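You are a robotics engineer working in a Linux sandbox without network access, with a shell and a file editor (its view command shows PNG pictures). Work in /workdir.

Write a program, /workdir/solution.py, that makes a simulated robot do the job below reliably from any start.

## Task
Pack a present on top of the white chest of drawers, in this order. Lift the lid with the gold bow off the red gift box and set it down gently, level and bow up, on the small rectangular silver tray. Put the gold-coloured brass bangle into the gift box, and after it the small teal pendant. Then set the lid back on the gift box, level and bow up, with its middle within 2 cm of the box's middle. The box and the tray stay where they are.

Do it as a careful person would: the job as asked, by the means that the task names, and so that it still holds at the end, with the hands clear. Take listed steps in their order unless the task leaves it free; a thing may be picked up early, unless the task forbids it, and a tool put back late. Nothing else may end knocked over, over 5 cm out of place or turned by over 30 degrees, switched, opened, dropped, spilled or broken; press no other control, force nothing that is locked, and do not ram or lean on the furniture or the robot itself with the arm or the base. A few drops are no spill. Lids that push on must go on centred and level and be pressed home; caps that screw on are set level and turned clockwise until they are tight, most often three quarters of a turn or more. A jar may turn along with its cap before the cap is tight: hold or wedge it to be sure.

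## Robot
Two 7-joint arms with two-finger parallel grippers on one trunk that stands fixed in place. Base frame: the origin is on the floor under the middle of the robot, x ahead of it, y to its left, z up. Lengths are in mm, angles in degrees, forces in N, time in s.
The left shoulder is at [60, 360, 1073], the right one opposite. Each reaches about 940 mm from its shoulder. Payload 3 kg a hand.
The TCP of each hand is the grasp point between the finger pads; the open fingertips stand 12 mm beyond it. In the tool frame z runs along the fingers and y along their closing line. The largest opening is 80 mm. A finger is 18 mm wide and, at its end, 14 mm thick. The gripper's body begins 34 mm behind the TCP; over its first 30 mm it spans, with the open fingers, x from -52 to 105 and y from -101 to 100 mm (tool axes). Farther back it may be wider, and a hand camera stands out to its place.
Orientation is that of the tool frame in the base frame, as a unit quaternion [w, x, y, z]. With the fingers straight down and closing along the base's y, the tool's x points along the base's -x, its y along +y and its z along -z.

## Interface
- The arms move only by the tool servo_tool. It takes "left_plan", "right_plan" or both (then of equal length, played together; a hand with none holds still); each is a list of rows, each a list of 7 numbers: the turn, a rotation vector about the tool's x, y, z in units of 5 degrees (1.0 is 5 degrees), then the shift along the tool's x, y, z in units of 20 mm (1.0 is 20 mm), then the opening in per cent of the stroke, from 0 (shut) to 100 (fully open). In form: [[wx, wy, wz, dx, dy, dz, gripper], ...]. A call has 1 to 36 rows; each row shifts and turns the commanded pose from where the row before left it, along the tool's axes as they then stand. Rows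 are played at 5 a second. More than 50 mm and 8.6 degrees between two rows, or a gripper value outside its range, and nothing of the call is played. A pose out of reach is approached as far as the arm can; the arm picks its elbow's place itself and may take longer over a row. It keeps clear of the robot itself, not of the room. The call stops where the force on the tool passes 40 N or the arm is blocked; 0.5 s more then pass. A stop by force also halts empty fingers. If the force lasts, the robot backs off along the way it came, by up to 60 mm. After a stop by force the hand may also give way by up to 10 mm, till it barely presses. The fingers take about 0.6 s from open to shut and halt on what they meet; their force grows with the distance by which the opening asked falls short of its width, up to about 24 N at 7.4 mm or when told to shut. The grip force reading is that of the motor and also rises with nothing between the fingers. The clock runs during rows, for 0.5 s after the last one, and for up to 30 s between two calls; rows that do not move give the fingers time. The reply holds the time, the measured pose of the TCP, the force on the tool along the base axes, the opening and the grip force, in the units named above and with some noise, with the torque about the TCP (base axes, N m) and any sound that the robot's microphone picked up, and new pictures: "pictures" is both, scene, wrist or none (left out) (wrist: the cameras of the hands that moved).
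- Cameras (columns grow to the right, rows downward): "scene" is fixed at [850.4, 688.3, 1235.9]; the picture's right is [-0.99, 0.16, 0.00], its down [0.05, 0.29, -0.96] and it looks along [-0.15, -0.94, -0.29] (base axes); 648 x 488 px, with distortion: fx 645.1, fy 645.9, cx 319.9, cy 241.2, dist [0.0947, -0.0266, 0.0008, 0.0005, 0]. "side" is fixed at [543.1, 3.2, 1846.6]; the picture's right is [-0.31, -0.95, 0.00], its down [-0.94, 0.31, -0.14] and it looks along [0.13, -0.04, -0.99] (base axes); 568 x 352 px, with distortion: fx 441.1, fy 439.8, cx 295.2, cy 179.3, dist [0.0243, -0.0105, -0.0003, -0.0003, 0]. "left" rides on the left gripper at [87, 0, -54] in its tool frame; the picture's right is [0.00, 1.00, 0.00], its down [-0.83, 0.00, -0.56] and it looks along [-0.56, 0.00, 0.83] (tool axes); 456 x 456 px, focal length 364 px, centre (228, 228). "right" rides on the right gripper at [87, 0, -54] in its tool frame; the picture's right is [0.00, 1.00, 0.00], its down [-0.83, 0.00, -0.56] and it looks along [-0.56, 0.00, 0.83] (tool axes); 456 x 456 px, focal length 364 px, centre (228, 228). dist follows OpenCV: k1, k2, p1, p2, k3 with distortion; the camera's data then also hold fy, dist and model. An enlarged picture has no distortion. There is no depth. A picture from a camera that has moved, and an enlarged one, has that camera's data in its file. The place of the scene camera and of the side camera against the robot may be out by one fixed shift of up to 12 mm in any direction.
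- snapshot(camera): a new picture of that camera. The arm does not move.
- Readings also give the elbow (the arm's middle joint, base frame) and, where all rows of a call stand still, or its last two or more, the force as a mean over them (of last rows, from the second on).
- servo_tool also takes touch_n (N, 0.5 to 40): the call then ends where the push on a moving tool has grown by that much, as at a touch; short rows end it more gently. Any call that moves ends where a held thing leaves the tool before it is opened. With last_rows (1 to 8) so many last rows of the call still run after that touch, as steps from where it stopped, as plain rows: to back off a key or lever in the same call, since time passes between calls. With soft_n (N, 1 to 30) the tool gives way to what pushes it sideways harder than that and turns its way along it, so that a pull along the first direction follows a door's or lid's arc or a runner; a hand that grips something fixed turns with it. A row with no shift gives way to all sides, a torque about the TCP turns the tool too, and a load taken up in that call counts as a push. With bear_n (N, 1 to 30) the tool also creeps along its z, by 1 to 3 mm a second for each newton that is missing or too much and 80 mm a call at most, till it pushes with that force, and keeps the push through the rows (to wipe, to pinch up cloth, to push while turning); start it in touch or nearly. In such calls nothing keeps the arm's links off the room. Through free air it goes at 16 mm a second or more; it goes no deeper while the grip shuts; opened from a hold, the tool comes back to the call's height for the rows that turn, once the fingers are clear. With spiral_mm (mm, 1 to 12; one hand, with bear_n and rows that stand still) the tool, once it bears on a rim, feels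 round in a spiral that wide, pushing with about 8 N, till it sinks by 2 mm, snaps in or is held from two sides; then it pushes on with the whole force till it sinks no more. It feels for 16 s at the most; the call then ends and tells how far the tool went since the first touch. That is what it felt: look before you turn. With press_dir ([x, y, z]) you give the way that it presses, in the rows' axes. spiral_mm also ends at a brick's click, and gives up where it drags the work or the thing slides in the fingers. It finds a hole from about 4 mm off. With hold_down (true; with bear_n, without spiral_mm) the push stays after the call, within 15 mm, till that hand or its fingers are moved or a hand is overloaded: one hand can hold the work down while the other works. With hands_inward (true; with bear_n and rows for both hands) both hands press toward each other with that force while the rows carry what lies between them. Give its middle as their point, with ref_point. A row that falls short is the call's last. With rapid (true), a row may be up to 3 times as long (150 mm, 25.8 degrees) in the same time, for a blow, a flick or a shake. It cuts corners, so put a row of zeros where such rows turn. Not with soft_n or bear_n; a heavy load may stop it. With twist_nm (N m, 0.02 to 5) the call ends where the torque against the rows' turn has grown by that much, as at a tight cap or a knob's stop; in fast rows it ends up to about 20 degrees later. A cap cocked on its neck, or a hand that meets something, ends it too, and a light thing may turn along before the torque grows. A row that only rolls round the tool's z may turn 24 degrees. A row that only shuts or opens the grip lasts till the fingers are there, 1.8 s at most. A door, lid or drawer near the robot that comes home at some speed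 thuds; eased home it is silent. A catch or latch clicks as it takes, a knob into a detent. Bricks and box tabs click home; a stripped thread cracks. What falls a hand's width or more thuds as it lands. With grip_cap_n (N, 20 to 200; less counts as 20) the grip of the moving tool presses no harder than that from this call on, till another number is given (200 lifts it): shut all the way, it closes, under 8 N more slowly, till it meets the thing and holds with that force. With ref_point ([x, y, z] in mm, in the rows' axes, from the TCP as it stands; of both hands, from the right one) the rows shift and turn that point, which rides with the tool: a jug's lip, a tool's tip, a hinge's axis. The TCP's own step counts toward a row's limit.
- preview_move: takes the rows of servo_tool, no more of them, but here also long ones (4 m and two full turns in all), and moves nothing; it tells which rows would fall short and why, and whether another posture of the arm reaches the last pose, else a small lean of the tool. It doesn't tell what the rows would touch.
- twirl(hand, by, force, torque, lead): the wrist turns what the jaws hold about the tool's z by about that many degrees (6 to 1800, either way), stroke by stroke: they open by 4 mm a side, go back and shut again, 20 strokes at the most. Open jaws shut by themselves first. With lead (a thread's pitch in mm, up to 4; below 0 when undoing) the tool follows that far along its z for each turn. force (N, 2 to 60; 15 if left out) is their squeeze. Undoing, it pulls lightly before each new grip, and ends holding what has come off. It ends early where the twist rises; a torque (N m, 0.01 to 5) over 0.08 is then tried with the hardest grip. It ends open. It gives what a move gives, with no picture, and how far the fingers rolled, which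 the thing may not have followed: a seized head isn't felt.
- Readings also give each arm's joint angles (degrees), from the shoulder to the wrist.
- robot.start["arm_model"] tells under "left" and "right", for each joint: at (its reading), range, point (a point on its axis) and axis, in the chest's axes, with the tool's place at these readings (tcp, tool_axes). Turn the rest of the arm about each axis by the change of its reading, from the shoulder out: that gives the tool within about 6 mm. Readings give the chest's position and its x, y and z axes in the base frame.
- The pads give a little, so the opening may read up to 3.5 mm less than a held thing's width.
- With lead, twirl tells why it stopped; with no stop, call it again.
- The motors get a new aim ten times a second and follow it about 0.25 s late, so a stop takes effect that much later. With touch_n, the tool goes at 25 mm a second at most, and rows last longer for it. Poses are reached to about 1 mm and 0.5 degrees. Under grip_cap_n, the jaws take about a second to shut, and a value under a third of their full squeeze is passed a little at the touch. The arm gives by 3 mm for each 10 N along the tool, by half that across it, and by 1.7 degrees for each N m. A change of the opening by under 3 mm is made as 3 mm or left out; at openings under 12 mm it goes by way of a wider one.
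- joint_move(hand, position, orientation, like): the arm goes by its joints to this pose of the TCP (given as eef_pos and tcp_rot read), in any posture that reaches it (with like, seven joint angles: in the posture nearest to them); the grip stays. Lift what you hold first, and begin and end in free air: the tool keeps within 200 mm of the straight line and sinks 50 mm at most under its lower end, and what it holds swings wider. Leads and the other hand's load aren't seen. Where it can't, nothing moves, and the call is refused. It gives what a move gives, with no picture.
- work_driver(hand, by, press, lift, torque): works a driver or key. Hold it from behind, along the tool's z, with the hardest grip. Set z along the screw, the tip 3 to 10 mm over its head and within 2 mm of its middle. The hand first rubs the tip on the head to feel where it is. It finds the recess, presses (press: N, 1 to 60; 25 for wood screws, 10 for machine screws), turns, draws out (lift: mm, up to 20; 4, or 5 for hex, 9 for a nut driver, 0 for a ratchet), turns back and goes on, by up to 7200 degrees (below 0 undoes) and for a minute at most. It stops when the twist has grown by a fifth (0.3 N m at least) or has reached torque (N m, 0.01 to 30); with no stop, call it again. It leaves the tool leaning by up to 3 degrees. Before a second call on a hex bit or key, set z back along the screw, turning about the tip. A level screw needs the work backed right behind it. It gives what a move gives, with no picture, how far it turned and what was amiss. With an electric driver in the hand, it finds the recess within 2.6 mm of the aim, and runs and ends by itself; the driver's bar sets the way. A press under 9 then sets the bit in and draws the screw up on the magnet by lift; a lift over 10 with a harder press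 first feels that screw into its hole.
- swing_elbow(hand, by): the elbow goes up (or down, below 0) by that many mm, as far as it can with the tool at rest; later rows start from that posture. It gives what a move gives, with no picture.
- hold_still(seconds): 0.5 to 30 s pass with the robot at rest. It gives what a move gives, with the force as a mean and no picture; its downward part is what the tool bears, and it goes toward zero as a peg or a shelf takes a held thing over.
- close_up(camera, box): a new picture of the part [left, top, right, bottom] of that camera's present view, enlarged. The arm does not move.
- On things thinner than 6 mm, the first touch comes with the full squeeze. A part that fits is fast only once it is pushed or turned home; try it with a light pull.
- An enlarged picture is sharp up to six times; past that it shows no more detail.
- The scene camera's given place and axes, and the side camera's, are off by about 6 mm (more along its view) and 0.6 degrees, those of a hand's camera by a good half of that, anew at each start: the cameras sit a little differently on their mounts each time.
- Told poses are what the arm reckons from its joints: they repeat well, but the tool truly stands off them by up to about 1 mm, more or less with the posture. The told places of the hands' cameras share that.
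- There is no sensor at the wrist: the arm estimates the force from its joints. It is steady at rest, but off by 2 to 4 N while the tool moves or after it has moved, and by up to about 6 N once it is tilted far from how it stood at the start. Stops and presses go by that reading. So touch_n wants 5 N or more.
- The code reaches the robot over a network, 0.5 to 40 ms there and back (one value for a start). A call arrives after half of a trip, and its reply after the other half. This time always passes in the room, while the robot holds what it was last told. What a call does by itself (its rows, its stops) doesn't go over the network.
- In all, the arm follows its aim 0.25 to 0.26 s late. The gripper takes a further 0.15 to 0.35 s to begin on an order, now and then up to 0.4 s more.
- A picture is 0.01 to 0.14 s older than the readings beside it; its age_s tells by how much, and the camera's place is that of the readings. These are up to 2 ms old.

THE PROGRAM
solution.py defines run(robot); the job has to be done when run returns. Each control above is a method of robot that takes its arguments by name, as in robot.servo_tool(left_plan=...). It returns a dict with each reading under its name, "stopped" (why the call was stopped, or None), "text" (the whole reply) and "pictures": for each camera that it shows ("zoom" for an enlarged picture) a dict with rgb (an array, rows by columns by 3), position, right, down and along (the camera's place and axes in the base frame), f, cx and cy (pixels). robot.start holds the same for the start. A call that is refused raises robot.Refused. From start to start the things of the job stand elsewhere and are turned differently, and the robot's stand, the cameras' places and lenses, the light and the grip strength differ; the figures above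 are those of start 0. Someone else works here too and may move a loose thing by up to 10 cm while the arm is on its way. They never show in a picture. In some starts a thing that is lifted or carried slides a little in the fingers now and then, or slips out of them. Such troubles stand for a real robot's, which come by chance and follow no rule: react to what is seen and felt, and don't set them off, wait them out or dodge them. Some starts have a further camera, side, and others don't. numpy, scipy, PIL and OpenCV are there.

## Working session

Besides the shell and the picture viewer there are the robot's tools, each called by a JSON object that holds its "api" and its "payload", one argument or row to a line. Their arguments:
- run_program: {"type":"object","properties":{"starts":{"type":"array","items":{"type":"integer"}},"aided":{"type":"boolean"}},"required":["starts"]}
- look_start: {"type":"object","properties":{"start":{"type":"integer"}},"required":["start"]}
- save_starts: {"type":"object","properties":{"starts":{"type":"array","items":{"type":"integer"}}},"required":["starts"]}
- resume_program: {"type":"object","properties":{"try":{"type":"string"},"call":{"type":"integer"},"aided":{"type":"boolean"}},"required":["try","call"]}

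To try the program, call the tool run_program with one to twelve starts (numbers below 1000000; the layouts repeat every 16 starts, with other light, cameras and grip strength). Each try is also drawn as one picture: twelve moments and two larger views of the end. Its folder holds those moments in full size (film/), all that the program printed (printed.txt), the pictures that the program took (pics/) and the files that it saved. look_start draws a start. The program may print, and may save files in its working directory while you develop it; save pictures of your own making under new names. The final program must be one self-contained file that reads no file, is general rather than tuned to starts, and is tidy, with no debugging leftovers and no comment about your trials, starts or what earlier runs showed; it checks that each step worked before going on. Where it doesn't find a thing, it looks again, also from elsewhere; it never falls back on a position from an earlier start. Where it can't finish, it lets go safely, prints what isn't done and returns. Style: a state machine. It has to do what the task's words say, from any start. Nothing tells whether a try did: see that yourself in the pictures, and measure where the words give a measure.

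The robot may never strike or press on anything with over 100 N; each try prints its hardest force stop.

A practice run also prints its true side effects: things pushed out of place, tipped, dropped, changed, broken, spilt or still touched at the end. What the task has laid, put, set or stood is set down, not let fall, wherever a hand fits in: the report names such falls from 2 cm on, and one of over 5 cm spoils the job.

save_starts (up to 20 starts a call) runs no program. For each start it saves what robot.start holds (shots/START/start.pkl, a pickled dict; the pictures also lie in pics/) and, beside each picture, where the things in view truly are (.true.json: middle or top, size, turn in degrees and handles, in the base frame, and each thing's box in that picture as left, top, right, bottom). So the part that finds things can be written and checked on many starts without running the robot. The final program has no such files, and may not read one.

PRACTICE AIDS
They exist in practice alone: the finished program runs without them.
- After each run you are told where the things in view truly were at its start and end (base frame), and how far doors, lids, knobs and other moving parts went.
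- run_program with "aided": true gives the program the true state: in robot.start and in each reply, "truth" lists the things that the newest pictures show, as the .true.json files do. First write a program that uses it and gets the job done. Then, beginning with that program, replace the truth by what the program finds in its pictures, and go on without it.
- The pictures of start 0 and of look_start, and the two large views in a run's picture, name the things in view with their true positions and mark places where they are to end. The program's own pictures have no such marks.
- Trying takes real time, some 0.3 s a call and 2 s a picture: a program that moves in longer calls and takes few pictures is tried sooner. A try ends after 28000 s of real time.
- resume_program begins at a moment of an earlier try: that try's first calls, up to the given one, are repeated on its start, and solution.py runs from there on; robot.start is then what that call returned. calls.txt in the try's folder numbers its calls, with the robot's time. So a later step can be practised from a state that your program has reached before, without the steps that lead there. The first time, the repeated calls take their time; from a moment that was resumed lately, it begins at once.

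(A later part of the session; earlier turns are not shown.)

```bash
cd /workdir && cat src/f_plan.py
```

```text
# ---------------------------------------------------------------- planning

LEANS, STEEP_LEANS = (15, 20, 25, 30, 35, 39, 42, 45, 50), (0, 5, 10)
ROOMY, TIGHT = 14.0, 4.0
EASY_REACH = 790.0

# The fingers' opening on the way in, as asked for the grip and as it then reads; the best lean.
Grip = namedtuple("Grip", "entry squeeze width lean")
GRIPS = {"lid": Grip(38.0, 0.0, 17.0, 33), "bangle": Grip(12.0, 44.0, 33.0, 28), "pendant": Grip(37.0, 0.0, 24.6, 18)}
DISC_ENTRIES = (32.0, 47.0)     # for a pendant in a cramped place, and for one whose eye is in the way
KNOT_GRIP, RING_GRIP, DISC_GRIP, DISC_RELEASE = 46.0, 4.5, 1.5, 6.5
HOOK_DEPTH, HOOK_LIFT = 9.0, 15.0

CARRY_HEIGHT, HOVER, SHORT = TOP + BOX_HEIGHT + 16.0, 20.0, 12.0

Station = namedtuple("Station", "score tool joints")


def at_box(scene, place):
    return "box" in scene.poses and apart(place, scene.poses["box"].p) < 70


def lift_at(scene, place):
    """How far the hand goes straight up and down over a thing at this place."""
    return max(HOVER, CARRY_HEIGHT - place[2] if at_box(scene, place) else 0)


class Space:
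    """How clear of everything a hand stays. Its fingers and their load may touch the things in touched,
    and what those lie on."""

    def __init__(self, scene, opening, touched=(), load=None):
        carried = () if load is None else (load[0],)
        floor = min((pose.p[2] + 3 for name, pose in scene.poses.items() if name in touched), default=TOP - 1)
        self.front, self.failed = scene.front, scene.failed
        self.for_body, self.for_tips = scene.tree(carried), scene.tree((*carried, *touched), floor)
        self.tips, self.load = finger_spheres(opening), load
        if load is not None:
            underside = BODIES[load[0]][BODIES[load[0]][:, 2] < 1]
            self.tips = np.vstack([self.tips, np.insert(load[1](underside), 3, 1.0, axis=1)])

    def gap(self, tree, spheres):
        x, _, z, radius = spheres.T
        things = tree.query(spheres[:, :3], distance_upper_bound=radius.max() + 30)[0]
        wall = self.front + TOP_DEPTH - x
        cabinet = np.hypot(np.maximum(self.front + CABINET_BEHIND_FRONT - x, 0), np.maximum(CABINET_UNDERSIDE - z, 0))
        return np.min(np.minimum.reduce([things, wall, cabinet]) - radius)

    def clearance(self, arm, joints, tool):
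        """The least gap, that of the fingers counting double as their place is better known.
        A load that is not well over the top counts as tight."""
        body = np.vstack([arm.spheres(joints), placed(tool, HAND_SPHERES)])
        most = np.clip(tool(self.load[1].p)[0] - self.front, TIGHT + 1, 30) if self.load else 30
        return min(most, np.min(body[:, 2] - body[:, 3]) - TOP, self.gap(self.for_body, body),
                   2 * self.gap(self.for_tips, placed(tool, self.tips)))

    def along(self, arm, joints, poses, enough=TIGHT):
        """The least clearance on the straight ways between the poses, or the first that is under enough."""
        least = np.inf
        for a, b in zip(poses, poses[1:]):
            for tool in a.steps_to(b, 18, 6):
                joints = arm.solve(joints, tool)
                least = -np.inf if joints is None else min(least, self.clearance(arm, joints, tool))
                if least < enough:
                    return least
        return least

    def rate(self, arm, joints, tool, cost, lift):
        """A station, scored by its clearance, also when lifted, and by how easily the arm stands there; or None."""
        askew, gap = abs(wrap(tool_heading(tool) - heading_of(tool.p - arm.shoulder))), np.inf
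        for pose in (tool.moved(UP * lift), tool) if lift else (tool,):
            joints = arm.solve(joints, pose) if askew < 100 else None
            if joints is None or arm.slack(joints) < 0:
                return None
            gap = min(gap, self.clearance(arm, joints, pose))
            if gap < TIGHT:
                return None
        # A wrist that is bent backward makes the arm wind itself up.
        ease = 0.4 * min(arm.slack(joints), 25) - 0.1 * askew - max(askew - 75, 0) - max(-joints[5], 0)
        cost += 10 * sum(tool.is_near(other, 20, 12) for other in self.failed)
        return Station(gap - 2 * max(ROOMY - gap, 0) + ease - cost, tool, joints)

    def best(self, arm, joints, options, lift=0.0):
        """The best station among options, which are (tool pose, cost); or None."""
        stations = filter(None, (self.rate(arm, joints, tool, cost, lift) for tool, cost in options))
        return max(stations, key=lambda station: station.score, default=None)

    def headroom(self, arm, joints, tool, wanted):
        """The height to which the tool can rise and keep the wanted clearance."""
        z = tool.p[2]
        while z < TOP + 220 and self.along(arm, joints, [tool.at_height(z), tool.at_height(z + 8)], wanted) >= wanted:
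            z += 8
        return z

    def route(self, arm, joints, start, goal):
        """The lowest and straightest roomy way to goal as a list of poses, else the clearest, else None.
        At each end it goes straight up as far as there is room, and out from under the cabinet if need be."""
        there = arm.solve(joints, goal)
        if there is None:
            return None
        now = self.clearance(arm, joints, start) - 1
        wanted = min(ROOMY, now, self.clearance(arm, there, goal) - 1)
        tops = self.headroom(arm, joints, start, wanted), self.headroom(arm, there, goal, wanted)
        base = min(max(start.p[2], goal.p[2]), TOP + 110)
        ways = []
        for rise, *shifts in product((0, 12, 25, 45, 70, 110), (0, 80, 170), (0, 80, 170)):
            legs = []
            for end, top, shift in zip((start, goal), tops, shifts):
                up = end.at_height(np.clip(base + rise, end.p[2], top))
                out = up.moved([-shift, 0, 0])
                legs.append([end, up, out, out.at_height(max(base + rise, end.p[2])) if shift else out])
            way = distinct(legs[0]) + distinct(legs[1])[::-1]
            ways.append((6 * rise + sum(np.linalg.norm(a.p - b.p) for a, b in zip(way, way[1:])), way))
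        best, best_gap = None, min(TIGHT - 2, now)
        for _, way in sorted(ways, key=lambda item: item[0]):
            gap = self.along(arm, joints, way, best_gap + 1 if best else best_gap)
            if gap >= best_gap + bool(best):
                best, best_gap = way[1:], gap
                if gap >= wanted:
                    break
        return best


def distinct(poses):
    """The poses without those that lie where the one before does."""
    return poses[:1] + [b for a, b in zip(poses, poses[1:]) if np.linalg.norm(a.p - b.p) > 1]


def tool_heading(tool):
    return heading_of(tool.R[:, 1]) + 90.0


def tip_depth(lean):
    """How far the fingertips reach under the TCP."""
    return FINGER_HALF * np.sin(np.radians(lean)) + FINGER_TIP * np.cos(np.radians(lean))


def grips(name, lean, opening):
    """Tool poses in a thing's frame, with their costs: they hold the lid by its knot, the bangle from
    inside, and the pendant by its rim, clear of its eye."""
    axes, spins = leaning(0, lean), np.arange(0, 360, 7.5)
    if name == "lid":
        place, costs = UP * KNOT_GRIP - 4.5 * axes[:, 2], {LOOP_TURN / 2: 0, LOOP_TURN / 2 + 180: 0}
    elif name == "bangle":
        # The more they lean, the sooner the fingers meet the box's rim.
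        place, costs = (-2, 0, RING_GRIP + tip_depth(lean)), dict.fromkeys(spins, max(lean - 35, 0))
    else:
        place = (0, 0, DISC_GRIP + tip_depth(lean))
        costs = {spin: min(max(abs(wrap(spin, 180)) - 35, 0) ** 2 / 40, 25) for spin in spins
                 if np.abs(EYE @ toward(spin + 90)).max() < opening / 2}
    return [(level(0, 0, 0, spin) @ Pose(place, axes), cost) for spin, cost in costs.items()]


def free_spots(scene, name):
    """A few places on the top with room for a thing, between the arms and where any lean suits them.
    The lid may have to stay there, so it keeps away from where the hands have work."""
    grid = corners(scene.front + np.arange(75.0, 290.0, 15.0), scene.middle + np.arange(-360.0, 361.0, 15.0), (TOP,))
    room = scene.tree([name]).query(grid + UP * 5)[0] - np.linalg.norm(BODIES[name][:, :2], axis=1).max()
    cost = np.hypot(grid[:, 0] - EASY_REACH, grid[:, 1] / 2) - 4 * np.minimum(room, 45) + 1000 * (room < 0)
    for other in {"box", "bangle", "pendant"} & set(scene.poses) if name == "lid" else ():
        cost += 3 * np.maximum(190 - np.linalg.norm(grid - scene.poses[other].p, axis=1), 0)
    spots = []
    for spot in grid[np.argsort(cost)]:
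        if len(spots) < 4 and all(apart(spot, other) > 40 for other in spots):
            spots.append(spot)
    return spots


def seats(scene, name, target):
    """The poses in which a thing may be let go at its target, with their costs."""
    if target == "top":
        return [(level(*spot, yaw), 3 * rank) for rank, spot in enumerate(free_spots(scene, name))
                for yaw in range(0, 360, 20)]
    if target == "tray":
        # Turned against the tray, the lid bridges the tray's rims and lies level.
        base, height = "tray", TRAY_HEIGHT
        costs = {yaw: abs(yaw % 90 - 45) / 10 for yaw in range(0, 360, 5) if 20 <= yaw % 90 <= 70}
    elif name == "lid":
        base, height, costs = "box", LID_SEAT, dict.fromkeys(range(0, 360, 90), 0)
    elif name == "bangle":
        base, height, costs = "box", BOX_FLOOR, dict.fromkeys(np.arange(0, 360, 7.5), 0)
    else:
        base, height, costs = "bangle", BOX_FLOOR + DISC_RELEASE, dict.fromkeys(range(0, 360, 10), 0)
    pose = scene.poses[base]
    return [(level(*pose.p[:2], TOP + height, pose.yaw + yaw), cost) for yaw, cost in costs.items()]


def nesting(tool, held):
    """Tool poses that seat a lid on a box that is a few mm off: its near corner dips past the box's rim
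    and is drawn in till the box lies in it; then the lid is levelled. The last pose is the seat."""
    lid, rim = tool @ held, BOX_HEIGHT - LID_SEAT
    out = min((toward(lid.yaw + angle) for angle in range(45, 360, 90)), key=lambda way: way @ tool.R[:, 2])
    dipped = Pose(lid.p + UP * (rim + 3), turn(8 * np.cross(UP, out)) @ lid.R)
    way = (dipped.moved(4.5 * out + 8 * UP), dipped.moved(4.5 * out), dipped.moved(-4 * out),
           lid.moved(-5.5 * out + UP * (rim - 5)), lid.moved(-5.5 * out))
    return [pose @ held.inverse() for pose in way]


def vantages(tool, back, rise):
    """Tool poses behind and over tool from which to look at its place, with their costs."""
    return [(tool.moved(UP * (rise + higher) - (back + farther) * toward(tool_heading(tool))),
             0.3 * abs(higher) + 0.4 * abs(farther))
            for higher in (-30, -15, 0, 12, 25, 40, 60) for farther in (-30, -15, 0, 15, 30)]


def touched_at(target):
    return (target, "bangle", "pendant") if target == "box" else (target,)


def beneath(scene, name):
    """The thing and what it lies on or in."""
    return [other for other, pose in scene.poses.items()
            if other == name or other in ("box", "tray") and apart(pose.p, scene.poses[name].p) < 30]


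def best_place(scene, arm, joints, name, held, target):
    """The best station at which to let go of a thing that has the pose held in the tool's frame; or None.
    The hand feels its way into the box, so at a pinch it will do if the way is clear to a little short of there."""
    space = Space(scene, GRIPS[name].width, touched_at(target), (name, held))
    options = seats(scene, name, target)
    for short in (0.0, SHORT) if target == "box" and name != "lid" else (0.0,):
        tools = [(seat.moved(UP * short) @ held.inverse(), cost + 2 * short) for seat, cost in options]
        station = space.best(arm, joints, tools, lift_at(scene, options[0][0].p) - short)
        if station:
            return station._replace(tool=station.tool.moved(-UP * short))
    return None


# What is moved and where to; the hand, its pose in the thing's frame and its opening on the way in; a drag's shift.
Plan = namedtuple("Plan", "score name target hand grip opening shift")


def score_of(plan):
    return plan.score if plan else -np.inf


def best_transfer(scene, hands, name, target, busy=None):
    """The hand and grip that best take a thing from where it lies to its target, or None.
    To get it out of a cramped place onto the top, more grips will do."""
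    pose, usual, options = scene.poses[name], GRIPS[name], []
    leans = LEANS + STEEP_LEANS * (target == "top")
    for opening in (usual.entry,) + DISC_ENTRIES * (target == "top" and name == "pendant"):
        space = Space(scene, opening, beneath(scene, name))
        for hand, lean in product(hands, leans):
            pick = space.best(hand.arm, hand.joints, [(pose @ grip, cost) for grip, cost in grips(name, lean, opening)],
                              lift_at(scene, pose.p))
            if pick:
                cost = 0.3 * abs(lean - usual.lean) + 0.5 * max(LEANS[0] - lean, 0) + 5 * (opening != usual.entry)
                options.append((pick, hand, opening, 4 * (hand is busy) - cost))
    best = None
    for pick, hand, opening, bonus in sorted(options, key=lambda option: -option[0].score - option[3]):
        if score_of(best) >= pick.score + bonus:
            break
        grip = pose.inverse() @ pick.tool
        place = best_place(scene, hand.arm, pick.joints, name, grip.inverse(), target)
        if score_of(place) + bonus > score_of(best):
            best = Plan(min(pick.score, place.score) + bonus, name, target, hand, grip, opening, None)
    return best


def on_free_spot(scene, name):
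    return scene.with_pose(name, level(*free_spots(scene, name)[0]))


def best_relay(scene, hands, name, target, least):
    """How to move a thing to a free spot from which one grip takes it to its target; or None.
    That second move has to score over least."""
    after = best_transfer(on_free_spot(scene, name), hands, name, target)
    return best_transfer(scene, hands, name, "top") if score_of(after) > least else None


def best_drag(scene, hands, least):
    """How to draw a bangle that is hard to reach nearer with one or both fingertips hooked into it; or None.
    Both the drag and the transfer after it have to score over least."""
    ring, options = scene.poses["bangle"], []
    for opening, aside, reach in ((0.0, 0, 24), (STROKE, 47, 26.5), (STROKE, -47, 26.5)):
        space = Space(scene, opening, ["bangle"])
        for hand, lean in product(hands, LEANS[3:-1]):
            c, s, _ = toward(lean)
            heel = FINGER_TIP * s - FINGER_HALF * c - HOOK_DEPTH * s / c
            hook = Pose((-reach - heel, aside, RING_HEIGHT - HOOK_DEPTH + tip_depth(lean)), leaning(0, lean))
            hooks = [(level(*ring.p, heading) @ hook, 0) for heading in range(-70, 60, 5)]
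            station = space.best(hand.arm, hand.joints, hooks, HOOK_LIFT)
            if station:
                options.append((station, hand, opening))
    for station, hand, opening in sorted(options, key=lambda option: -option[0].score)[:6]:
        space, plans = Space(scene, opening, load=("bangle", station.tool.inverse() @ ring)), []
        for swerve, length in product((0, -25, 25), (65, 100)):
            shift = -length * toward(tool_heading(station.tool) + swerve)
            gap = space.along(hand.arm, station.joints, [station.tool, station.tool.moved(shift)])
            score, later = min(station.score, 2 * gap), scene.with_pose("bangle", ring.moved(shift))
            after = gap >= TIGHT and score > least and best_transfer(later, [hand], "bangle", "box")
            if score_of(after) > least:
                plans.append(Plan(0.7 * score + 0.3 * after.score, "bangle", "top", hand, ring.inverse() @ station.tool,
                                  opening, shift))
        if plans:
            return max(plans, key=lambda plan: plan.score)
    return None


def best_plan(scene, hands, name, target, busy=None):
    """The best way to get on with a thing: straight to its target, else by drawing it nearer, else by way of
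    a free spot. Or None."""
    plan = best_transfer(scene, hands, name, target, busy)
    if name == "bangle" and score_of(plan) < 6:
        plan = best_drag(scene, hands, score_of(plan) + 8) or plan
    if score_of(plan) < -5:
        relay = best_relay(scene, hands, name, target, score_of(plan) + 15)
        plan = relay if score_of(relay) > score_of(plan) + 10 else plan
    return plan


def best_clearing(scene, hands, name, target):
    """How to take the lid aside if it is what bars the way to a thing; or None."""
    if name == "lid" or "lid" not in scene.poses or not best_plan(on_free_spot(scene, "lid"), hands, name, target):
        return None
    return best_transfer(scene, hands, "lid", "top")
```

```bash
cd /workdir && cat src/g_job.py
```

```text
# ---------------------------------------------------------------- the job

STEPS = (("lid", "tray"), ("bangle", "box"), ("pendant", "box"), ("lid", "box"))
STEP_NAMES = ("the lid onto the tray", "the bangle into the box", "the pendant into the box", "the lid onto the box")
MOST_TRIES, MOST_MISSES, MOST_ROCKS, MOST_STATES = 14, 4, 6, 350


def parked(hand):
    return Pose([560, SIDE[hand.name] * 450, TOP + 290], leaning(0, 35))


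def survey_poses(hand):
    return [Pose([650, SIDE[hand.name] * y, TOP + 385], leaning(0, 45)) for y in (450, 260, 70)]


class Packer:
    """The state machine. Each state is a method that gives the next state, or None at the end."""

    def __init__(self, robot):
        self.robot = robot
        self.hands = [Hand(robot, name) for name in HANDS]
        self.hand = None        # the hand that is out over the top
        self.scene = None
        self.step = self.tries = self.searches = self.misses = 0
        self.plan = None
        self.held = None        # the pose of the thing in the hand, in the tool's frame
        self.gripped = None     # that pose as the fingers shut
        self.taken_from = None

    @property
    def name(self):
        return self.plan.name if self.plan else STEPS[self.step][0]

    @property
    def target(self):
        return STEPS[self.step][1]

    def run(self):
        state = self.unfold
        for _ in range(MOST_STATES):
            try:
                state = state()
            except (Setback, self.robot.Refused) as why:
                print("Setback:", why)
                state = self.recover
            if state is None:
                return
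        self.give_up()

    # ------------------------------------------------------------ states

    def unfold(self):
        """Turns both cameras to the far side, outward round, and finds where they truly sit."""
        for hand in self.hands:
            side = SIDE[hand.name]
            hand.move(Pose([580, side * 300, TOP + 320], leaning(90 * side, 0)))
            hand.move(Pose([600, side * 380, TOP + 340], leaning(0, 15)))
            hand.easy_posture = hand.joints
        return self.survey

    def survey(self):
        """Pictures the whole top from above and finds the things and the clutter on it."""
        self.use(None)
        views = []
        for hand in self.hands:
            own = []
            hand.set_fingers(STROKE)
            for pose in survey_poses(hand):
                hand.move(pose)
                own.append(hand.look())
            hand.move(parked(hand))
            if self.scene is None:
                hand.mount = calibrate([hand.first_view, *own])
            views += own
        scene = self.scene = self.scene or Scene(views)
        if "box" in scene.poses and not scene.holds("box", "lid"):
            scene.locate_box(views)
        for name in ("lid", "tray", "bangle", "pendant"):
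            if not scene.is_hidden(name) and not scene.locate(name, views):
                scene.poses.pop(name, None)
        self.note_closed_box()
        scene.map_clutter(views)
        return self.choose

    def choose(self):
        """Picks the step that is due, and a hand and grip for it."""
        scene, step = self.scene, self.due_step()
        if step == len(STEPS):
            return self.finish
        if step != self.step:
            self.step, self.tries, self.searches = step, 0, 0
        self.plan = None
        self.tries += 1
        if self.tries > MOST_TRIES:
            return self.give_up
        if self.name not in scene.poses or self.target not in scene.poses:
            return self.search
        self.plan = (best_plan(scene, self.hands, self.name, self.target, self.hand)
                     or best_clearing(scene, self.hands, self.name, self.target))
        if self.plan is None:
            print("No clear way to take the", self.name)
            self.tries += 3
            return self.survey
        return self.approach

    def approach(self):
        """Looks at the thing from near by, and again from right over it."""
        scene, hand = self.scene, self.plan.hand
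        self.use(hand)
        hand.set_fingers(self.plan.opening)
        for close in (False, True):
            before, closed = scene.poses[self.name], scene.holds("box", "lid")
            tool = before @ self.plan.grip
            over = tool.moved(UP * (lift_at(scene, before.p) if self.plan.shift is None else HOOK_LIFT))
            vantage = None if close else self.space().best(hand.arm, hand.joints, vantages(tool, 45, 55))
            self.travel(vantage.tool if vantage else over)
            screened = scene.is_screened(self.name, hand.pose(MOUNT.p))
            pose = None if close and screened else scene.locate(self.name, [hand.look()], 140)
            if pose is None and screened:
                continue
            if pose is None:
                return self.search
            if not close and self.name != "lid" and scene.holds("box", self.name):
                return self.choose
            if close and apart(pose.p, before.p) < 5 and abs(pose.tilt - before.tilt) > 4:
                # From right over it, too much of the thing is hidden to tell its tilt.
                pose = scene.poses[self.name] = before
            if closed and self.step == 0:
                scene.poses["box"] = level(*pose.p[:2], TOP, pose.yaw)
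            if apart(pose.p, before.p) > 12 or np.linalg.norm(turn_of(pose.R @ before.R.T)) > 16:
                return self.choose
        if not self.plan_is_clear():
            self.shun_grip()
            return self.choose
        return self.grasp if self.plan.shift is None else self.draw_nearer

    def draw_nearer(self):
        """Hooks a fingertip into the bangle and slides it to where it can be gripped."""
        self.reach_down()
        self.hand.move(self.hand.pose.moved(self.plan.shift), SLOW)
        self.hand.move(self.hand.pose.moved(-3 * self.plan.shift / np.linalg.norm(self.plan.shift)), SLOW)
        self.scene.poses["bangle"] = self.scene.poses["bangle"].moved(self.plan.shift)
        self.hand.rise(HOOK_LIFT)
        return self.choose

    def grasp(self):
        """Grips the thing."""
        hand, pose, grip = self.hand, self.scene.poses[self.name], GRIPS[self.name]
        self.reach_down()
        hand.set_fingers(grip.squeeze)
        if not -4 < hand.opening - grip.width < (10 if self.name == "pendant" else 5):
            hand.set_fingers(self.plan.opening)
            raise Setback(f"the fingers missed the {self.name}")
        lies_free = pose.p[2] - TOP < TRAY_HEIGHT + 3 and pose.tilt < 3 and not at_box(self.scene, pose.p)
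        self.taken_from, self.misses = pose if lies_free else None, 0
        self.held = self.gripped = hand.pose.inverse() @ pose
        return self.free_lid if self.lid_is_over_box() and 5 < pose.tilt < 18 and self.tries < 8 else self.pick_up

    def free_lid(self):
        """A slightly cocked lid may be jammed on the box and would take it along: presses it home, to grip it anew.
        One that does not give lies on the box's rim and can be lifted as it is."""
        hand, box = self.hand, self.scene.poses["box"]
        yaw = (hand.pose @ self.held).yaw
        seat = level(*box.p[:2], TOP + LID_SEAT, yaw + wrap(box.yaw - yaw, 90)) @ self.held.inverse()
        hand.press(seat)
        if hand.pose.p[2] - seat.p[2] > 8:
            return self.pick_up
        self.let_go()
        return self.check

    def pick_up(self):
        """Lifts the thing just clear, a lid after turning it level, and looks whether it came along."""
        hand, pose, from_box = self.hand, self.hand.pose @ self.held, self.lid_is_over_box()
        if self.name == "lid" and pose.tilt > 3:
            sag = LID_HALF * np.sin(np.radians(pose.tilt))
            hand.move(level(*(pose.p + UP * sag), pose.yaw) @ self.held.inverse(), SLOW)
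        hand.rise(lift_at(self.scene, (hand.pose @ self.held).p))
        if not self.still_held(hand.look()):
            return self.recover
        return self.leave_box if from_box else self.carry

    def leave_box(self):
        """Draws the lid back a little, to see that the box has stayed behind."""
        hand, over = self.hand, self.hand.pose
        self.travel_to_best(vantages(over, 35, CARRY_HEIGHT - (over @ self.held).p[2]))
        view = hand.look()
        if not self.still_held(view):
            return self.recover
        view = view.without((hand.pose @ self.held)(BODIES["lid"]))
        if self.tries >= 8 or not box_is_gone(self.scene.poses["box"], view):
            return self.carry
        print("The box has come along with the lid")
        self.tries += 1
        hand.move(over, SLOW)
        return self.free_lid

    def carry(self):
        """Brings the thing to just short of its target, and looks at both."""
        place, before = None if self.plan.target == "top" else self.placement(), self.scene.poses[self.target]
        if place is None:
            self.taken_from = None
        if place is None or self.misses > MOST_MISSES:
            return self.set_aside
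        back = {"lid": 95, "bangle": 80, "pendant": 60}[self.name]
        self.travel_to_best(vantages(place.tool, back, CARRY_HEIGHT - (place.tool @ self.held).p[2]))
        view = self.hand.look()
        if not self.still_held(view):
            return self.recover
        if np.linalg.norm(self.held.p - self.gripped.p) > 8 and self.target == "box" and self.tries < 4:
            print("The", self.name, "has slid in the fingers")
            return self.set_aside
        view = view.without((self.hand.pose @ self.held)(BODIES[self.name]))
        if self.target == "tray":
            return self.set_aside if self.tries < 4 and tray_is_gone(before, view) else self.set_down
        pose = self.scene.locate_box([view], 140, inside=self.name != "lid")
        if pose is None:
            return self.set_aside
        return self.carry if apart(pose.p, before.p) > 15 else self.set_down

    def set_down(self):
        """Lowers the thing onto its seat, and lets go only if it got there."""
        hand = self.hand
        for close in (False, True):
            place = self.placement()
            if place is None:
                return self.set_aside
            over = place.tool.moved(UP * lift_at(self.scene, (place.tool @ self.held).p))
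            if close:
                hand.move(over, SLOW)
            else:
                self.travel(over, touched_at(self.target))
                if not self.still_held(hand.look()):
                    return self.recover
        *via, seat = nesting(place.tool, self.held) if self.misses and self.step == 3 else [place.tool]
        touched = hand.lower(seat, 0.0 if self.name == "pendant" else FEEL, via)
        if hand.pose.p[2] - seat.p[2] > {"lid": 5.0, "bangle": 16.0, "pendant": 12.0}[self.name]:
            raise Setback(f"the {self.name} stopped short of its seat")
        if self.target == "tray" and not touched and self.tries < 4:
            return self.set_aside
        self.let_go()
        return self.check

    def check(self):
        """Looks whether the thing lies where it was put."""
        self.travel_to_best(vantages(self.hand.pose, 45, 20))
        view = self.hand.look()
        if self.name != "lid":
            self.scene.locate_box([view], 30)
        return self.choose if self.scene.locate(self.name, [view], 140) else self.search

    def set_aside(self):
        """Frees the hand, so as to look at everything anew and take another grip."""
        self.put_down()
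        return self.survey

    def recover(self):
        """After a setback: gets clear, and goes on with the thing in the hand or looks for it."""
        self.tries += 1
        if self.scene is None or self.tries > MOST_TRIES + 4:
            return self.give_up
        if self.hand is None:
            return self.survey
        hand = self.hand
        if self.held is not None and self.still_held(hand.look()):
            hand.rise(float(np.clip(CARRY_HEIGHT - (hand.pose @ self.held).p[2], 0, self.lift())))
            self.misses += 1
            return self.carry
        if self.held is not None:
            print("Lost the", self.name)
            last = hand.pose @ self.held
            self.scene.poses[self.name] = level(*last.p[:2], TOP, last.yaw)
            self.held = None
            hand.set_fingers(GRIPS[self.name].entry)
        else:
            self.shun_grip()
        hand.rise(float(np.clip(TOP + 90 - hand.pose.p[2], 0, self.lift())))
        return self.survey if self.searches else self.search

    def search(self):
        """Looks for a missing thing: where it was, then from above, then closely all over the top."""
        scene = self.scene
        name = self.name if self.target in scene.poses or self.name not in scene.poses else self.target
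        self.searches += 1
        if name in scene.poses and self.peer(name, scene.poses[name].p):
            self.searches = 0
            return self.choose
        if self.searches == 1:
            return self.survey
        places = [scene.poses[other].p for other in ("box", "tray") if other in scene.poses]
        places += [np.array([scene.front + x, scene.middle + y, TOP])
                   for y in (0, -170, 170, -340, 340) for x in (90, 230, 370)]
        scene.poses.pop(name, None)
        if any(self.peer(name, place) for place in places):
            self.searches = 0
            self.note_closed_box()
            return self.choose
        print("Can't find the", name)
        return self.give_up

    def finish(self):
        self.use(None)
        print("The present is packed.")

    def give_up(self):
        """Sets down what is held, withdraws and tells what is left."""
        for action in (self.put_down, self.let_go, lambda: self.use(None)):
            try:
                action()
            except (Setback, self.robot.Refused) as why:
                print("Setback:", why)
        print("Not done:", "; ".join(STEP_NAMES[self.step:]))

    # ------------------------------------------------------------ what the states share

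    def due_step(self):
        """The first step whose result is not there. The lid's stay on the tray counts once it was seen."""
        holds = self.scene.holds
        if self.step == 0 and not holds("tray", "lid"):
            return 0
        due = next((k for k in (1, 2, 3) if not holds(STEPS[k][1], STEPS[k][0])), len(STEPS))
        return 0 if due < 3 and holds("box", "lid") else due

    def note_closed_box(self):
        """At the outset the box is hidden under its lid."""
        poses = self.scene.poses
        if "box" not in poses and "lid" in poses:
            poses["box"] = level(*poses["lid"].p[:2], TOP, poses["lid"].yaw)
            poses["lid"] = poses["box"].moved(UP * LID_SEAT)

    def use(self, hand):
        """Parks the hand that is out, unless it is the one wanted."""
        if self.hand not in (None, hand):
            out = Pose([640, SIDE[self.hand.name] * 260, TOP + 230], leaning(0, 35))
            self.travel(out if self.route(out) else Pose(out.p, self.hand.pose.R))
            back, self.hand = self.hand, None
            back.move(parked(back))
            back.unwind()
        self.hand = hand

    def space(self, touched=()):
        return Space(self.scene, self.hand.opening, touched, self.held and (self.name, self.held))

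    def route(self, goal, touched=()):
        return self.space(touched).route(self.hand.arm, self.hand.joints, self.hand.pose, goal)

    def travel(self, goal, touched=()):
        way = self.route(goal, touched)
        if way is None:
            raise Setback("no clear way")
        for pose in way:
            self.hand.move(pose, FAST if self.held is None else CAREFUL)

    def travel_to_best(self, options):
        station = self.space().best(self.hand.arm, self.hand.joints, options)
        if station is None:
            raise Setback("no clear place to look from")
        self.travel(station.tool)

    def peer(self, name, place):
        """Looks closely at a place with the hand that gets there best. Tells whether the thing showed."""
        space, stations = Space(self.scene, STROKE), []
        for hand in self.hands:
            bearing = heading_of(place - hand.arm.shoulder)
            options = [(Pose([*place[:2], TOP + height] - back * toward(heading), leaning(heading, lean)),
                        0.2 * (110 - height) + 0.2 * abs(back - 40) - 8 * (hand is self.hand))
                       for heading, lean, height, back
                       in product((bearing, bearing - 25), (30, 40), (110, 90), (40, 90))]
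            stations.append((space.best(hand.arm, hand.joints, options), hand))
        station, hand = max(stations, key=lambda item: item[0].score if item[0] else -np.inf)
        if station is None:
            return False
        self.use(hand)
        self.travel(station.tool)
        hand.set_fingers(STROKE)
        return self.scene.locate(name, [hand.look()]) is not None

    def plan_is_clear(self):
        """Whether the rest of the plan is clear in the posture that the arm has come to."""
        hand, tool = self.hand, self.scene.poses[self.name] @ self.plan.grip
        way = [hand.pose, tool] if self.plan.shift is None else [hand.pose, tool, tool.moved(self.plan.shift)]
        return self.space(beneath(self.scene, self.name)).along(hand.arm, hand.joints, way, TIGHT - 2) >= TIGHT - 2

    def shun_grip(self):
        if self.plan and self.name in self.scene.poses:
            self.scene.failed.append(self.scene.poses[self.name] @ self.plan.grip)

    def reach_down(self):
        """Lowers the fingers to the planned grip. For the flat pendant they feel for the surface under it."""
        hand, tool = self.hand, self.scene.poses[self.name] @ self.plan.grip
        hand.move(tool.at_height(hand.pose.p[2]), SLOW)
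        touched = hand.lower(tool, FEEL if self.name == "pendant" else 0.0)
        if hand.pose.p[2] - tool.p[2] > 2.5:
            raise Setback(f"the fingers met something over the {self.name}")
        if touched:
            hand.rise(DISC_GRIP)

    def lid_is_over_box(self):
        return self.name == "lid" and apart((self.hand.pose @ self.held).p, self.scene.poses["box"].p) < 15

    def fit_in_hand(self, view, held):
        """The thing's pose that fits the view best near this pose in the tool's frame, and the share that agrees."""
        edges, spread = bangle_edges, (4, 4, 4, 4, 4, 5)
        if self.name == "lid":
            edges, view = held_lid_edges, view.without(self.scene.poses["box"](BOX_SHAPE))
        elif self.name == "pendant":
            edges, spread = pendant_back_edges if self.scene.face_down else pendant_edges, (4, 4, 1, 0.02, 0.02, 0.02)
        pose, share, _ = max((fit_thing(edges, view.tool @ held, [view], spread, reaches) for reaches in (NEAR, USUAL)),
                             key=lambda fit: fit[1])
        if share < 0.75:
            wide = fit_thing(edges, pose, [view], 2.5 * np.array(spread), FAR)
            pose, share, _ = max((pose, share, 0), wide, key=lambda fit: fit[1])
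        return pose, share

    def still_held(self, view):
        """Whether the thing is in the fingers; notes how it sits there now."""
        if abs(self.hand.opening - self.hand.asked) < 4:
            return False
        pose, share = self.fit_in_hand(view, self.held)
        if share > 0.35:
            self.held = self.hand.pose.inverse() @ pose
        return True

    def clings(self, held, width):
        """Whether the thing, which sat like this in fingers so far apart, has come up with one of them."""
        view, play = self.hand.look(), (self.hand.opening - width) / 2
        pose, share = max((self.fit_in_hand(view, held.moved([0, side * play, 0])) for side in (1, -1)),
                          key=lambda fit: fit[1])
        return share > 0.7 and (view.tool @ held).p[2] - pose.p[2] < 8

    def lift(self):
        return lift_at(self.scene, [*self.hand.pose.p[:2], TOP + BOX_FLOOR])

    def placement(self):
        return best_place(self.scene, self.hand.arm, self.hand.joints, self.name, self.held, self.target)

    def put_down(self):
        """Sets the held thing down where it came from or on a free spot, or else right where it is.
        If it meets something on the way down, another spot is tried."""
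        if self.held is None:
            return
        hand, lift = self.hand, CARRY_HEIGHT - TOP
        for spots_left in (3, 2, 1, 0):
            options = seats(self.scene, self.name, "top") + ([(self.taken_from, -20)] if self.taken_from else [])
            station = self.space(["tray"]).best(hand.arm, hand.joints,
                                                [(seat @ self.held.inverse(), cost) for seat, cost in options], lift)
            if station:
                self.travel(station.tool.moved(UP * lift), ["tray"])
            goal = station.tool if station else hand.pose.moved(UP * (TOP - (hand.pose @ self.held).p[2]))
            hand.lower(goal)
            if hand.pose.p[2] - goal.p[2] < 15 or not spots_left:
                break
            self.scene.note_obstacle((hand.pose @ self.held).p)
            self.taken_from = None
            hand.rise(max(lift - (hand.pose.p[2] - goal.p[2]), 5))
        self.let_go()

    def let_go(self):
        """Frees the thing and rises. A lid that clings to a finger is set down again and rocked loose."""
        if self.held is None:
            return
        hand, seat, held, width = self.hand, self.hand.pose, self.held, self.hand.opening
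        place = self.scene.poses[self.name] = seat @ held
        self.held = None
        self.loosen_grip()
        for _ in range(MOST_ROCKS):
            hand.rise(lift_at(self.scene, place.p))
            if self.name != "lid" or not self.clings(held, width):
                return
            print("The lid clings to a finger")
            hand.lower(seat)
            self.rock()
        hand.set_fingers(GRIPS["lid"].squeeze)
        self.held = held
        raise Setback("the lid does not come off the fingers")

    def loosen_grip(self):
        """Undoes the grip. So as not to hook the bangle, the fingers narrow again over the pendant."""
        hand = self.hand
        if self.name == "pendant" and at_box(self.scene, self.scene.poses["pendant"].p):
            hand.set_fingers(hand.opening + 5)
            hand.rise(3.0)
            hand.set_fingers(15.0)
            if hand.opening > 19:
                hand.set_fingers(hand.opening + 5)
        else:
            hand.set_fingers(GRIPS[self.name].entry)

    def rock(self):
        """Tilts the hand to and fro about the fingers' closing line, as far as there is room."""
        hand, rest, space = self.hand, self.hand.pose, self.space(beneath(self.scene, self.name))
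        for way in (1, -1):
            tilts = (Pose(rest.p, rest.R @ turn([0, way * angle, 0])) for angle in (18, 12, 6))
            clear = (tilt for tilt in tilts if space.along(hand.arm, hand.joints, [rest, tilt]) >= TIGHT)
            hand.move(next(clear, rest), SLOW)
            hand.move(rest, SLOW)


def run(robot):
    Packer(robot).run()
```

```bash
cd /workdir && cat sim.py && cat rec.py && cat build.sh st.sh
```

```text
# kinematic-only run of the state machine with perfect sight: sim.py kinds seeds [layouts] [-v]
import os; os.environ['OMP_NUM_THREADS']=os.environ['OPENBLAS_NUM_THREADS']='1'
import pickle,glob,sys,time,collections,numpy as np,builtins
SRC=os.environ.get('SRC','src')
exec(''.join(open(f).read() for f in sorted(glob.glob(SRC+'/*.py'))))
cv2.setNumThreads(1)
S=pickle.load(open('v/scenes.pkl','rb')); V='-v' in sys.argv; LOG=[]
def print(*a):
    LOG.append('['+' '.join(map(str,a))+']')
Pose.__repr__=lambda s:'[%.0f, %.0f, %.0f] %.0f'%(*s.p,wrap(s.yaw))
class FV:
    def without(self,*a): return self
class FR:
    class Refused(Exception): pass
class FH(Hand):
    def __init__(s,name,d):
        s.name=name; s.arm=Arm(name,d['start']); s.asked=STROKE; s.read(d['park']); s.easy_posture=s.joints; s.home=(s.pose,s.joints); s.short=0
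    def play(s,poses,**o):
        for p in poses:
            q=s.arm.solve(s.joints,p)
            if q is None: s.short+=1
            else: s.joints=q
            s.pose=p
            if s.job.hook and s.job.hook(s): return {'stopped':'slip'}
        return {'stopped':None}
    def lower(s,goal,beyond=0,via=()):
        s.play(s.pose.steps_to(goal,10,3)); return beyond>0 and s.job.held is not None
    def unwind(s): s.pose,s.joints=s.home
    def set_fingers(s,o):
        s.asked=s.opening=o
        g=GRIPS[s.job.name]
        if s.job.gripping and o==g.squeeze: s.opening=g.width
    def look(s): return FV()
Scene.locate=lambda s,name,views,radius=0: s.poses.get(name)
box_is_gone=tray_is_gone=lambda *a:False
class FP(Packer):
    hook=None; gripping=False; stop_at=4
    def __init__(s,d):
        FRr=FR(); FRr.start=None
        global Hand
        H,Hand=Hand,(lambda r,n:FH(n,d)); Packer.__init__(s,FRr); Hand=H
        for h in s.hands: h.job=s
        sc=s.scene=Scene.__new__(Scene); sc.front,sc.middle,sc.on_top,sc.clutter=d['front'],d['middle'],d['on_top'],d['clutter']; sc.face_down=False; sc.failed=[]
        sc.poses={n:Pose(*p) for n,p in d['poses'].items()}
    def unfold(s): return s.choose
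    def survey(s):
        if LOG and 'No clear way to take' in LOG[-1]: return s.give_up
        LOG.append('survey'); s.use(None); return s.choose
    def choose(s):
        if s.due_step()>=s.stop_at: return None
        r=Packer.choose(s)
        if r==s.approach:
            t=s.scene.poses[s.name]@s.plan.grip
            LOG.append('%s:%s%s/%s%.0f,%.0f,h%.0f'%(s.step,s.name[0],('' if getattr(s.plan,'target','')!='top' else '-top%.0f'%s.plan.opening) if s.plan.shift is None else '-drag',s.plan.hand.name[0],s.plan.score,180-t.tilt,wrap(tool_heading(t))))
        return r
    def grasp(s):
        s.gripping=True
        try: return Packer.grasp(s)
        finally: s.gripping=False
    def still_held(s,v): return s.hand.opening!=s.hand.asked
    def clings(s,*a): return False
    def give_up(s): s.failed=True
    def search(s):
        LOG.append('search'); s.searches+=1
        return s.choose if s.peer(s.name,s.scene.poses[s.name].p) else s.survey
RAD={'bangle':34,'pendant':14}
def free(sc,name,pose,gap,without=()):
    pts=pose(BODIES[name]); pts=pts[pts[:,2]<pose.p[2]+10]
    if name=='bangle': pts=np.vstack([pts,pose.p+UP*4])
    return sc.tree([name,*without]).query(pts)[0].min()>gap and pts[:,0].min()>sc.front+3 and pts[:,0].max()<sc.front+TOP_DEPTH-3
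BASE={k:{n:Pose(*p) for n,p in v.items()} for k,v in pickle.load(open('v/base.pkl','rb')).items()} if os.path.exists('v/base.pkl') else {}
def before(k,step):
    """The poses at the beginning of a step."""
    if (k,step) not in BASE:
        p=FP(S[k])
        if step:
            p.scene.poses=dict(before(k,step-1)); p.step=step-1; p.stop_at=step; p.run()
        BASE[k,step]=p.scene.poses
    return BASE[k,step]
def case(a):
    kind,k,seed=a; rng=np.random.default_rng(seed*100+k if isinstance(seed,int) else 0); what,name=kind.split('-')
    step={'bangle':1,'pendant':2,'tray':0,'lid':3,'box':int(rng.integers(4))}[name]
    poses=dict(before(k,step)); p=FP(S[k]); sc=p.scene; sc.poses=poses; p.step=step; p.failed=False; LOG.clear(); t0=time.time()
    p.stop_at=4 if name in('box','tray') else step+1
    if what=='move':
        along={'box':['lid'] if step==0 else ['bangle','pendant'][:step-1]}.get(name,[])
        for _ in range(200):
            d=rng.uniform(40,100)*toward(rng.uniform(0,360)); new=level(*(poses[name].p+d),poses[name].yaw+rng.uniform(-15,15))
            if free(sc,name,new,12,along): break
        for n in along: poses[n]=new@poses[name].inverse()@poses[n]
        poses[name]=new; where=new
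    elif what=='drop':
        q=FP(S[k]); q.scene.poses=dict(poses); q.step=step; q.stop_at=step+1; track=[]
        q.hook=lambda h: track.append((h.pose@q.held).p) if q.held is not None and q.name==name else None
        q.run(); LOG.clear(); track=np.array(track); run_=np.concatenate([[0],np.cumsum(np.linalg.norm(np.diff(track[:,:2],axis=0),axis=1))])
        u=max(run_[-1]-rng.uniform(35,min(run_[-1],220)),0); xy=[np.interp(u,run_,track[:,i]) for i in (0,1)]
        for r in np.arange(3,90,1.0):
            c=[level(*(np.array([*xy,TOP])+r*toward(a)),rng.uniform(0,360) if name!='lid' else poses['lid'].yaw) for a in rng.uniform(0,360,12)]
            c=[x for x in c if free(sc,name,x,2.5)]
            if c: break
        poses[name]=where=c[0]
    elif what=='at': poses[name]=where=level(*seed)
    else: where=poses[name]
    p.run()
    return kind,k,seed,not p.failed,'step %d %s t%.0f short%d '%(step,where,time.time()-t0,sum(h.short for h in p.hands))+' '.join(LOG)
if sys.argv[1:]==['base']:
    BASE.clear(); pickle.dump({(k,st):{n:(p.p,p.R) for n,p in before(k,st).items()} for k in range(16) for st in range(4)},open('v/base.pkl','wb'))
elif __name__=='__main__':
    import multiprocessing as mp
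    kinds=sys.argv[1].split(','); seeds=eval(sys.argv[2]); lay=eval(sys.argv[3]) if len(sys.argv)>3 and sys.argv[3][0]!='-' else range(16)
    cases=[(kind,k,s) for k in lay for kind in kinds for s in seeds] if kinds[0]!='list' else seeds
    C=collections.Counter()
    with mp.Pool(2) as pool:
        for kind,k,seed,ok,txt in pool.imap(case,cases,chunksize=max(1,len(cases)//len(lay)) if kinds[0]!='list' else 1):
            C[kind,ok]+=1
            if V or not ok: builtins.print('OK  ' if ok else 'FAIL',(kind,k,seed),txt.replace('No clear way to take the','NW')[:int(os.environ.get('W',210))],flush=True)
    builtins.print(dict(C))


import builtins as _b, traceback as _tb, time as _t
_LOG = open("trace.txt", "w")
Pose.__repr__ = lambda self: "[%.1f, %.1f, %.1f] yaw %.1f tilt %.1f" % (*self.p, wrap(self.yaw), self.tilt)


def _note(*a):
    _b.print(*a, file=_LOG, flush=True)


def print(*a):
    _note("PRINT", *a)
    _b.print(*a)


class _Recorder:
    def __init__(self, robot):
        self._r, self.start, self.Refused = robot, robot.start, robot.Refused
        self.log = [("start", {}, robot.start)]

    def __getattr__(self, name):
        def call(**kw):
            reply = getattr(self._r, name)(**kw)
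            self.log.append((name, kw, reply))
            h = kw.get("hand") or ("left" if "left_plan" in kw else "right")
            _note("      #%d %s t=%.0f n=%d %s op %.1f F%s q%s %s%s" % (
                len(self.log) - 1, h[0], reply["time_s"], len(kw.get(h + "_plan", "")), reply[h + "_eef_pos"], reply[h + "_opening"],
                [round(x) for x in reply[h + "_ft_force"]], [round(x) for x in reply[h + "_joint angles"]],
                "PIC " if reply.get("pictures") else "", "STOP " + reply["stopped"] if reply["stopped"] else ""))
            if reply.get("truth") and reply.get("pictures"):
                _note("        truth", [(t["name"].split()[-1], t.get("centre"), t.get("yaw"), t.get("foot_top_z")) for t in reply["truth"]
                                 if t["name"] in ("box lid", "gift box", "brass bangle", "teal resin pendant")])
            return reply
        return call


def _wrap(cls, name, after):
    f = getattr(cls, name)

    def g(self, *a, **k):
        if after is None:
            _note("STATE", name, self.step)
        r = f(self, *a, **k)
        if after:
            _note("   ", name, after(self, a, r))
        return r
    setattr(cls, name, g)


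for _n in "survey choose approach draw_nearer grasp free_lid pick_up leave_box carry set_down check set_aside recover search finish give_up".split():
    _wrap(Packer, _n, None)
_fits = []
_fit0 = fit_thing


def fit_thing(*a):
    r = _fit0(*a)
    _fits.append(r)
    return r


def _last(n=2):
    out = "nfit %d " % len(_fits) + " | ".join("%s %.2f %.2f" % f for f in _fits[-n:])
    _fits.clear()
    return out


_wrap(Scene, "locate", lambda s, a, r: "%s -> %s   %s" % (a[0], r, _last()))
_wrap(Packer, "still_held", lambda s, a, r: "%s held %s   %s" % (r, s.held.p.round(1), _last()))
_wrap(Packer, "clings", lambda s, a, r: "%s at %.1f   %s" % (r, (s.hand.pose @ a[0]).p[2], _last(6)))
_bt = best_transfer
_big = box_is_gone


def box_is_gone(*a):
    r = _big(*a)
    _note("    box_is_gone", r, _last(1))
    return r


def best_transfer(scene, hands, name, *a):
    r = _bt(scene, hands, name, *a)
    t = r and scene.poses[name] @ r.grip
    _note("    plan", name, r and "%s score %.0f lean %.0f head %.0f" % (r.hand.name, r.score, 180 - t.tilt, wrap(tool_heading(t))))
    return r


class _Hybrid:
    """Answers from an old log up to the resumed moment, then from the robot."""
    def __init__(self, robot, log):
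        self._r, self._log, self.start, self.Refused, self._k = robot, log, log[0][2], robot.Refused, 0
        self._n = min(range(len(log)), key=lambda k: abs(log[k][2]["time_s"] - robot.start["time_s"]))
        _note("hybrid up to", self._n)

    def __getattr__(self, name):
        def call(**kw):
            if self._k < self._n:
                self._k += 1
                old = self._log[self._k]
                if old[0] != name or set(old[1]) != set(kw):
                    _note("MISMATCH", self._k)
                return old[2]
            return getattr(self._r, name)(**kw)
        return call


def run(robot):
    import pickle, os
    resumed = robot.start["time_s"] > 5
    if resumed and os.path.exists("/workdir/v/resume.txt"):
        robot, resumed = _Hybrid(robot, pickle.load(open(open("/workdir/v/resume.txt").read().strip() + "/log.pkl", "rb"))), False
    r = _Recorder(robot)
    if resumed:
        _note("resumed", list(robot.start))
        z = [[0, 0, 0, 0, 0, 0, 100]]
        r.start = {**robot.start, **robot.servo_tool(left_plan=z, right_plan=z, pictures="wrist")}
        if "arm_model" not in r.start:
            r.start["arm_model"] = pickle.load(open("/workdir/runs/014_start52/log.pkl", "rb"))[0][2]["arm_model"]
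        r.log[0] = ("start", {}, r.start)
    p = Packer(r)
    if resumed:
        for h in p.hands:
            if h.pose.p[0] > 700:
                h.move(Pose([620, h.pose.p[1], h.pose.p[2] + 25], h.pose.R))
                h.move(Pose([640, SIDE[h.name] * 260, TOP + 230], leaning(0, 35)))
                h.move(parked(h))
            h.easy_posture = h.joints
        p.unfold = p.survey
    try:
        p.run()
    except Exception:
        _note(_tb.format_exc())
        raise
    finally:
        pickle.dump(r.log, open("log.pkl", "wb"))
#!/bin/bash
cd /workdir
if [ "$1" = final ]; then cat src/*.py > solution.py; else cat src/*.py rec.py > solution.py; fi
python3 -m py_compile solution.py && wc -l solution.py
#!/bin/bash
# one line of states
for d in "$@"; do echo "== $d $(grep '^      #' $d/trace.txt | tail -1 | awk '{print $1,$3}')"; grep -E '^(STATE|PRINT|Trace|[A-Za-z]*Error)' $d/trace.txt | sed -E 's/STATE //; s/ ([0-9])$/\1/; s/PRINT (.*)/[\1]/' | cut -c1-110 | tr '\n' ' ' | sed -E 's/choose[0-9] approach([0-9]) grasp[0-9] carry[0-9] set_down[0-9] check[0-9]/OK\1/g'; echo; done
```

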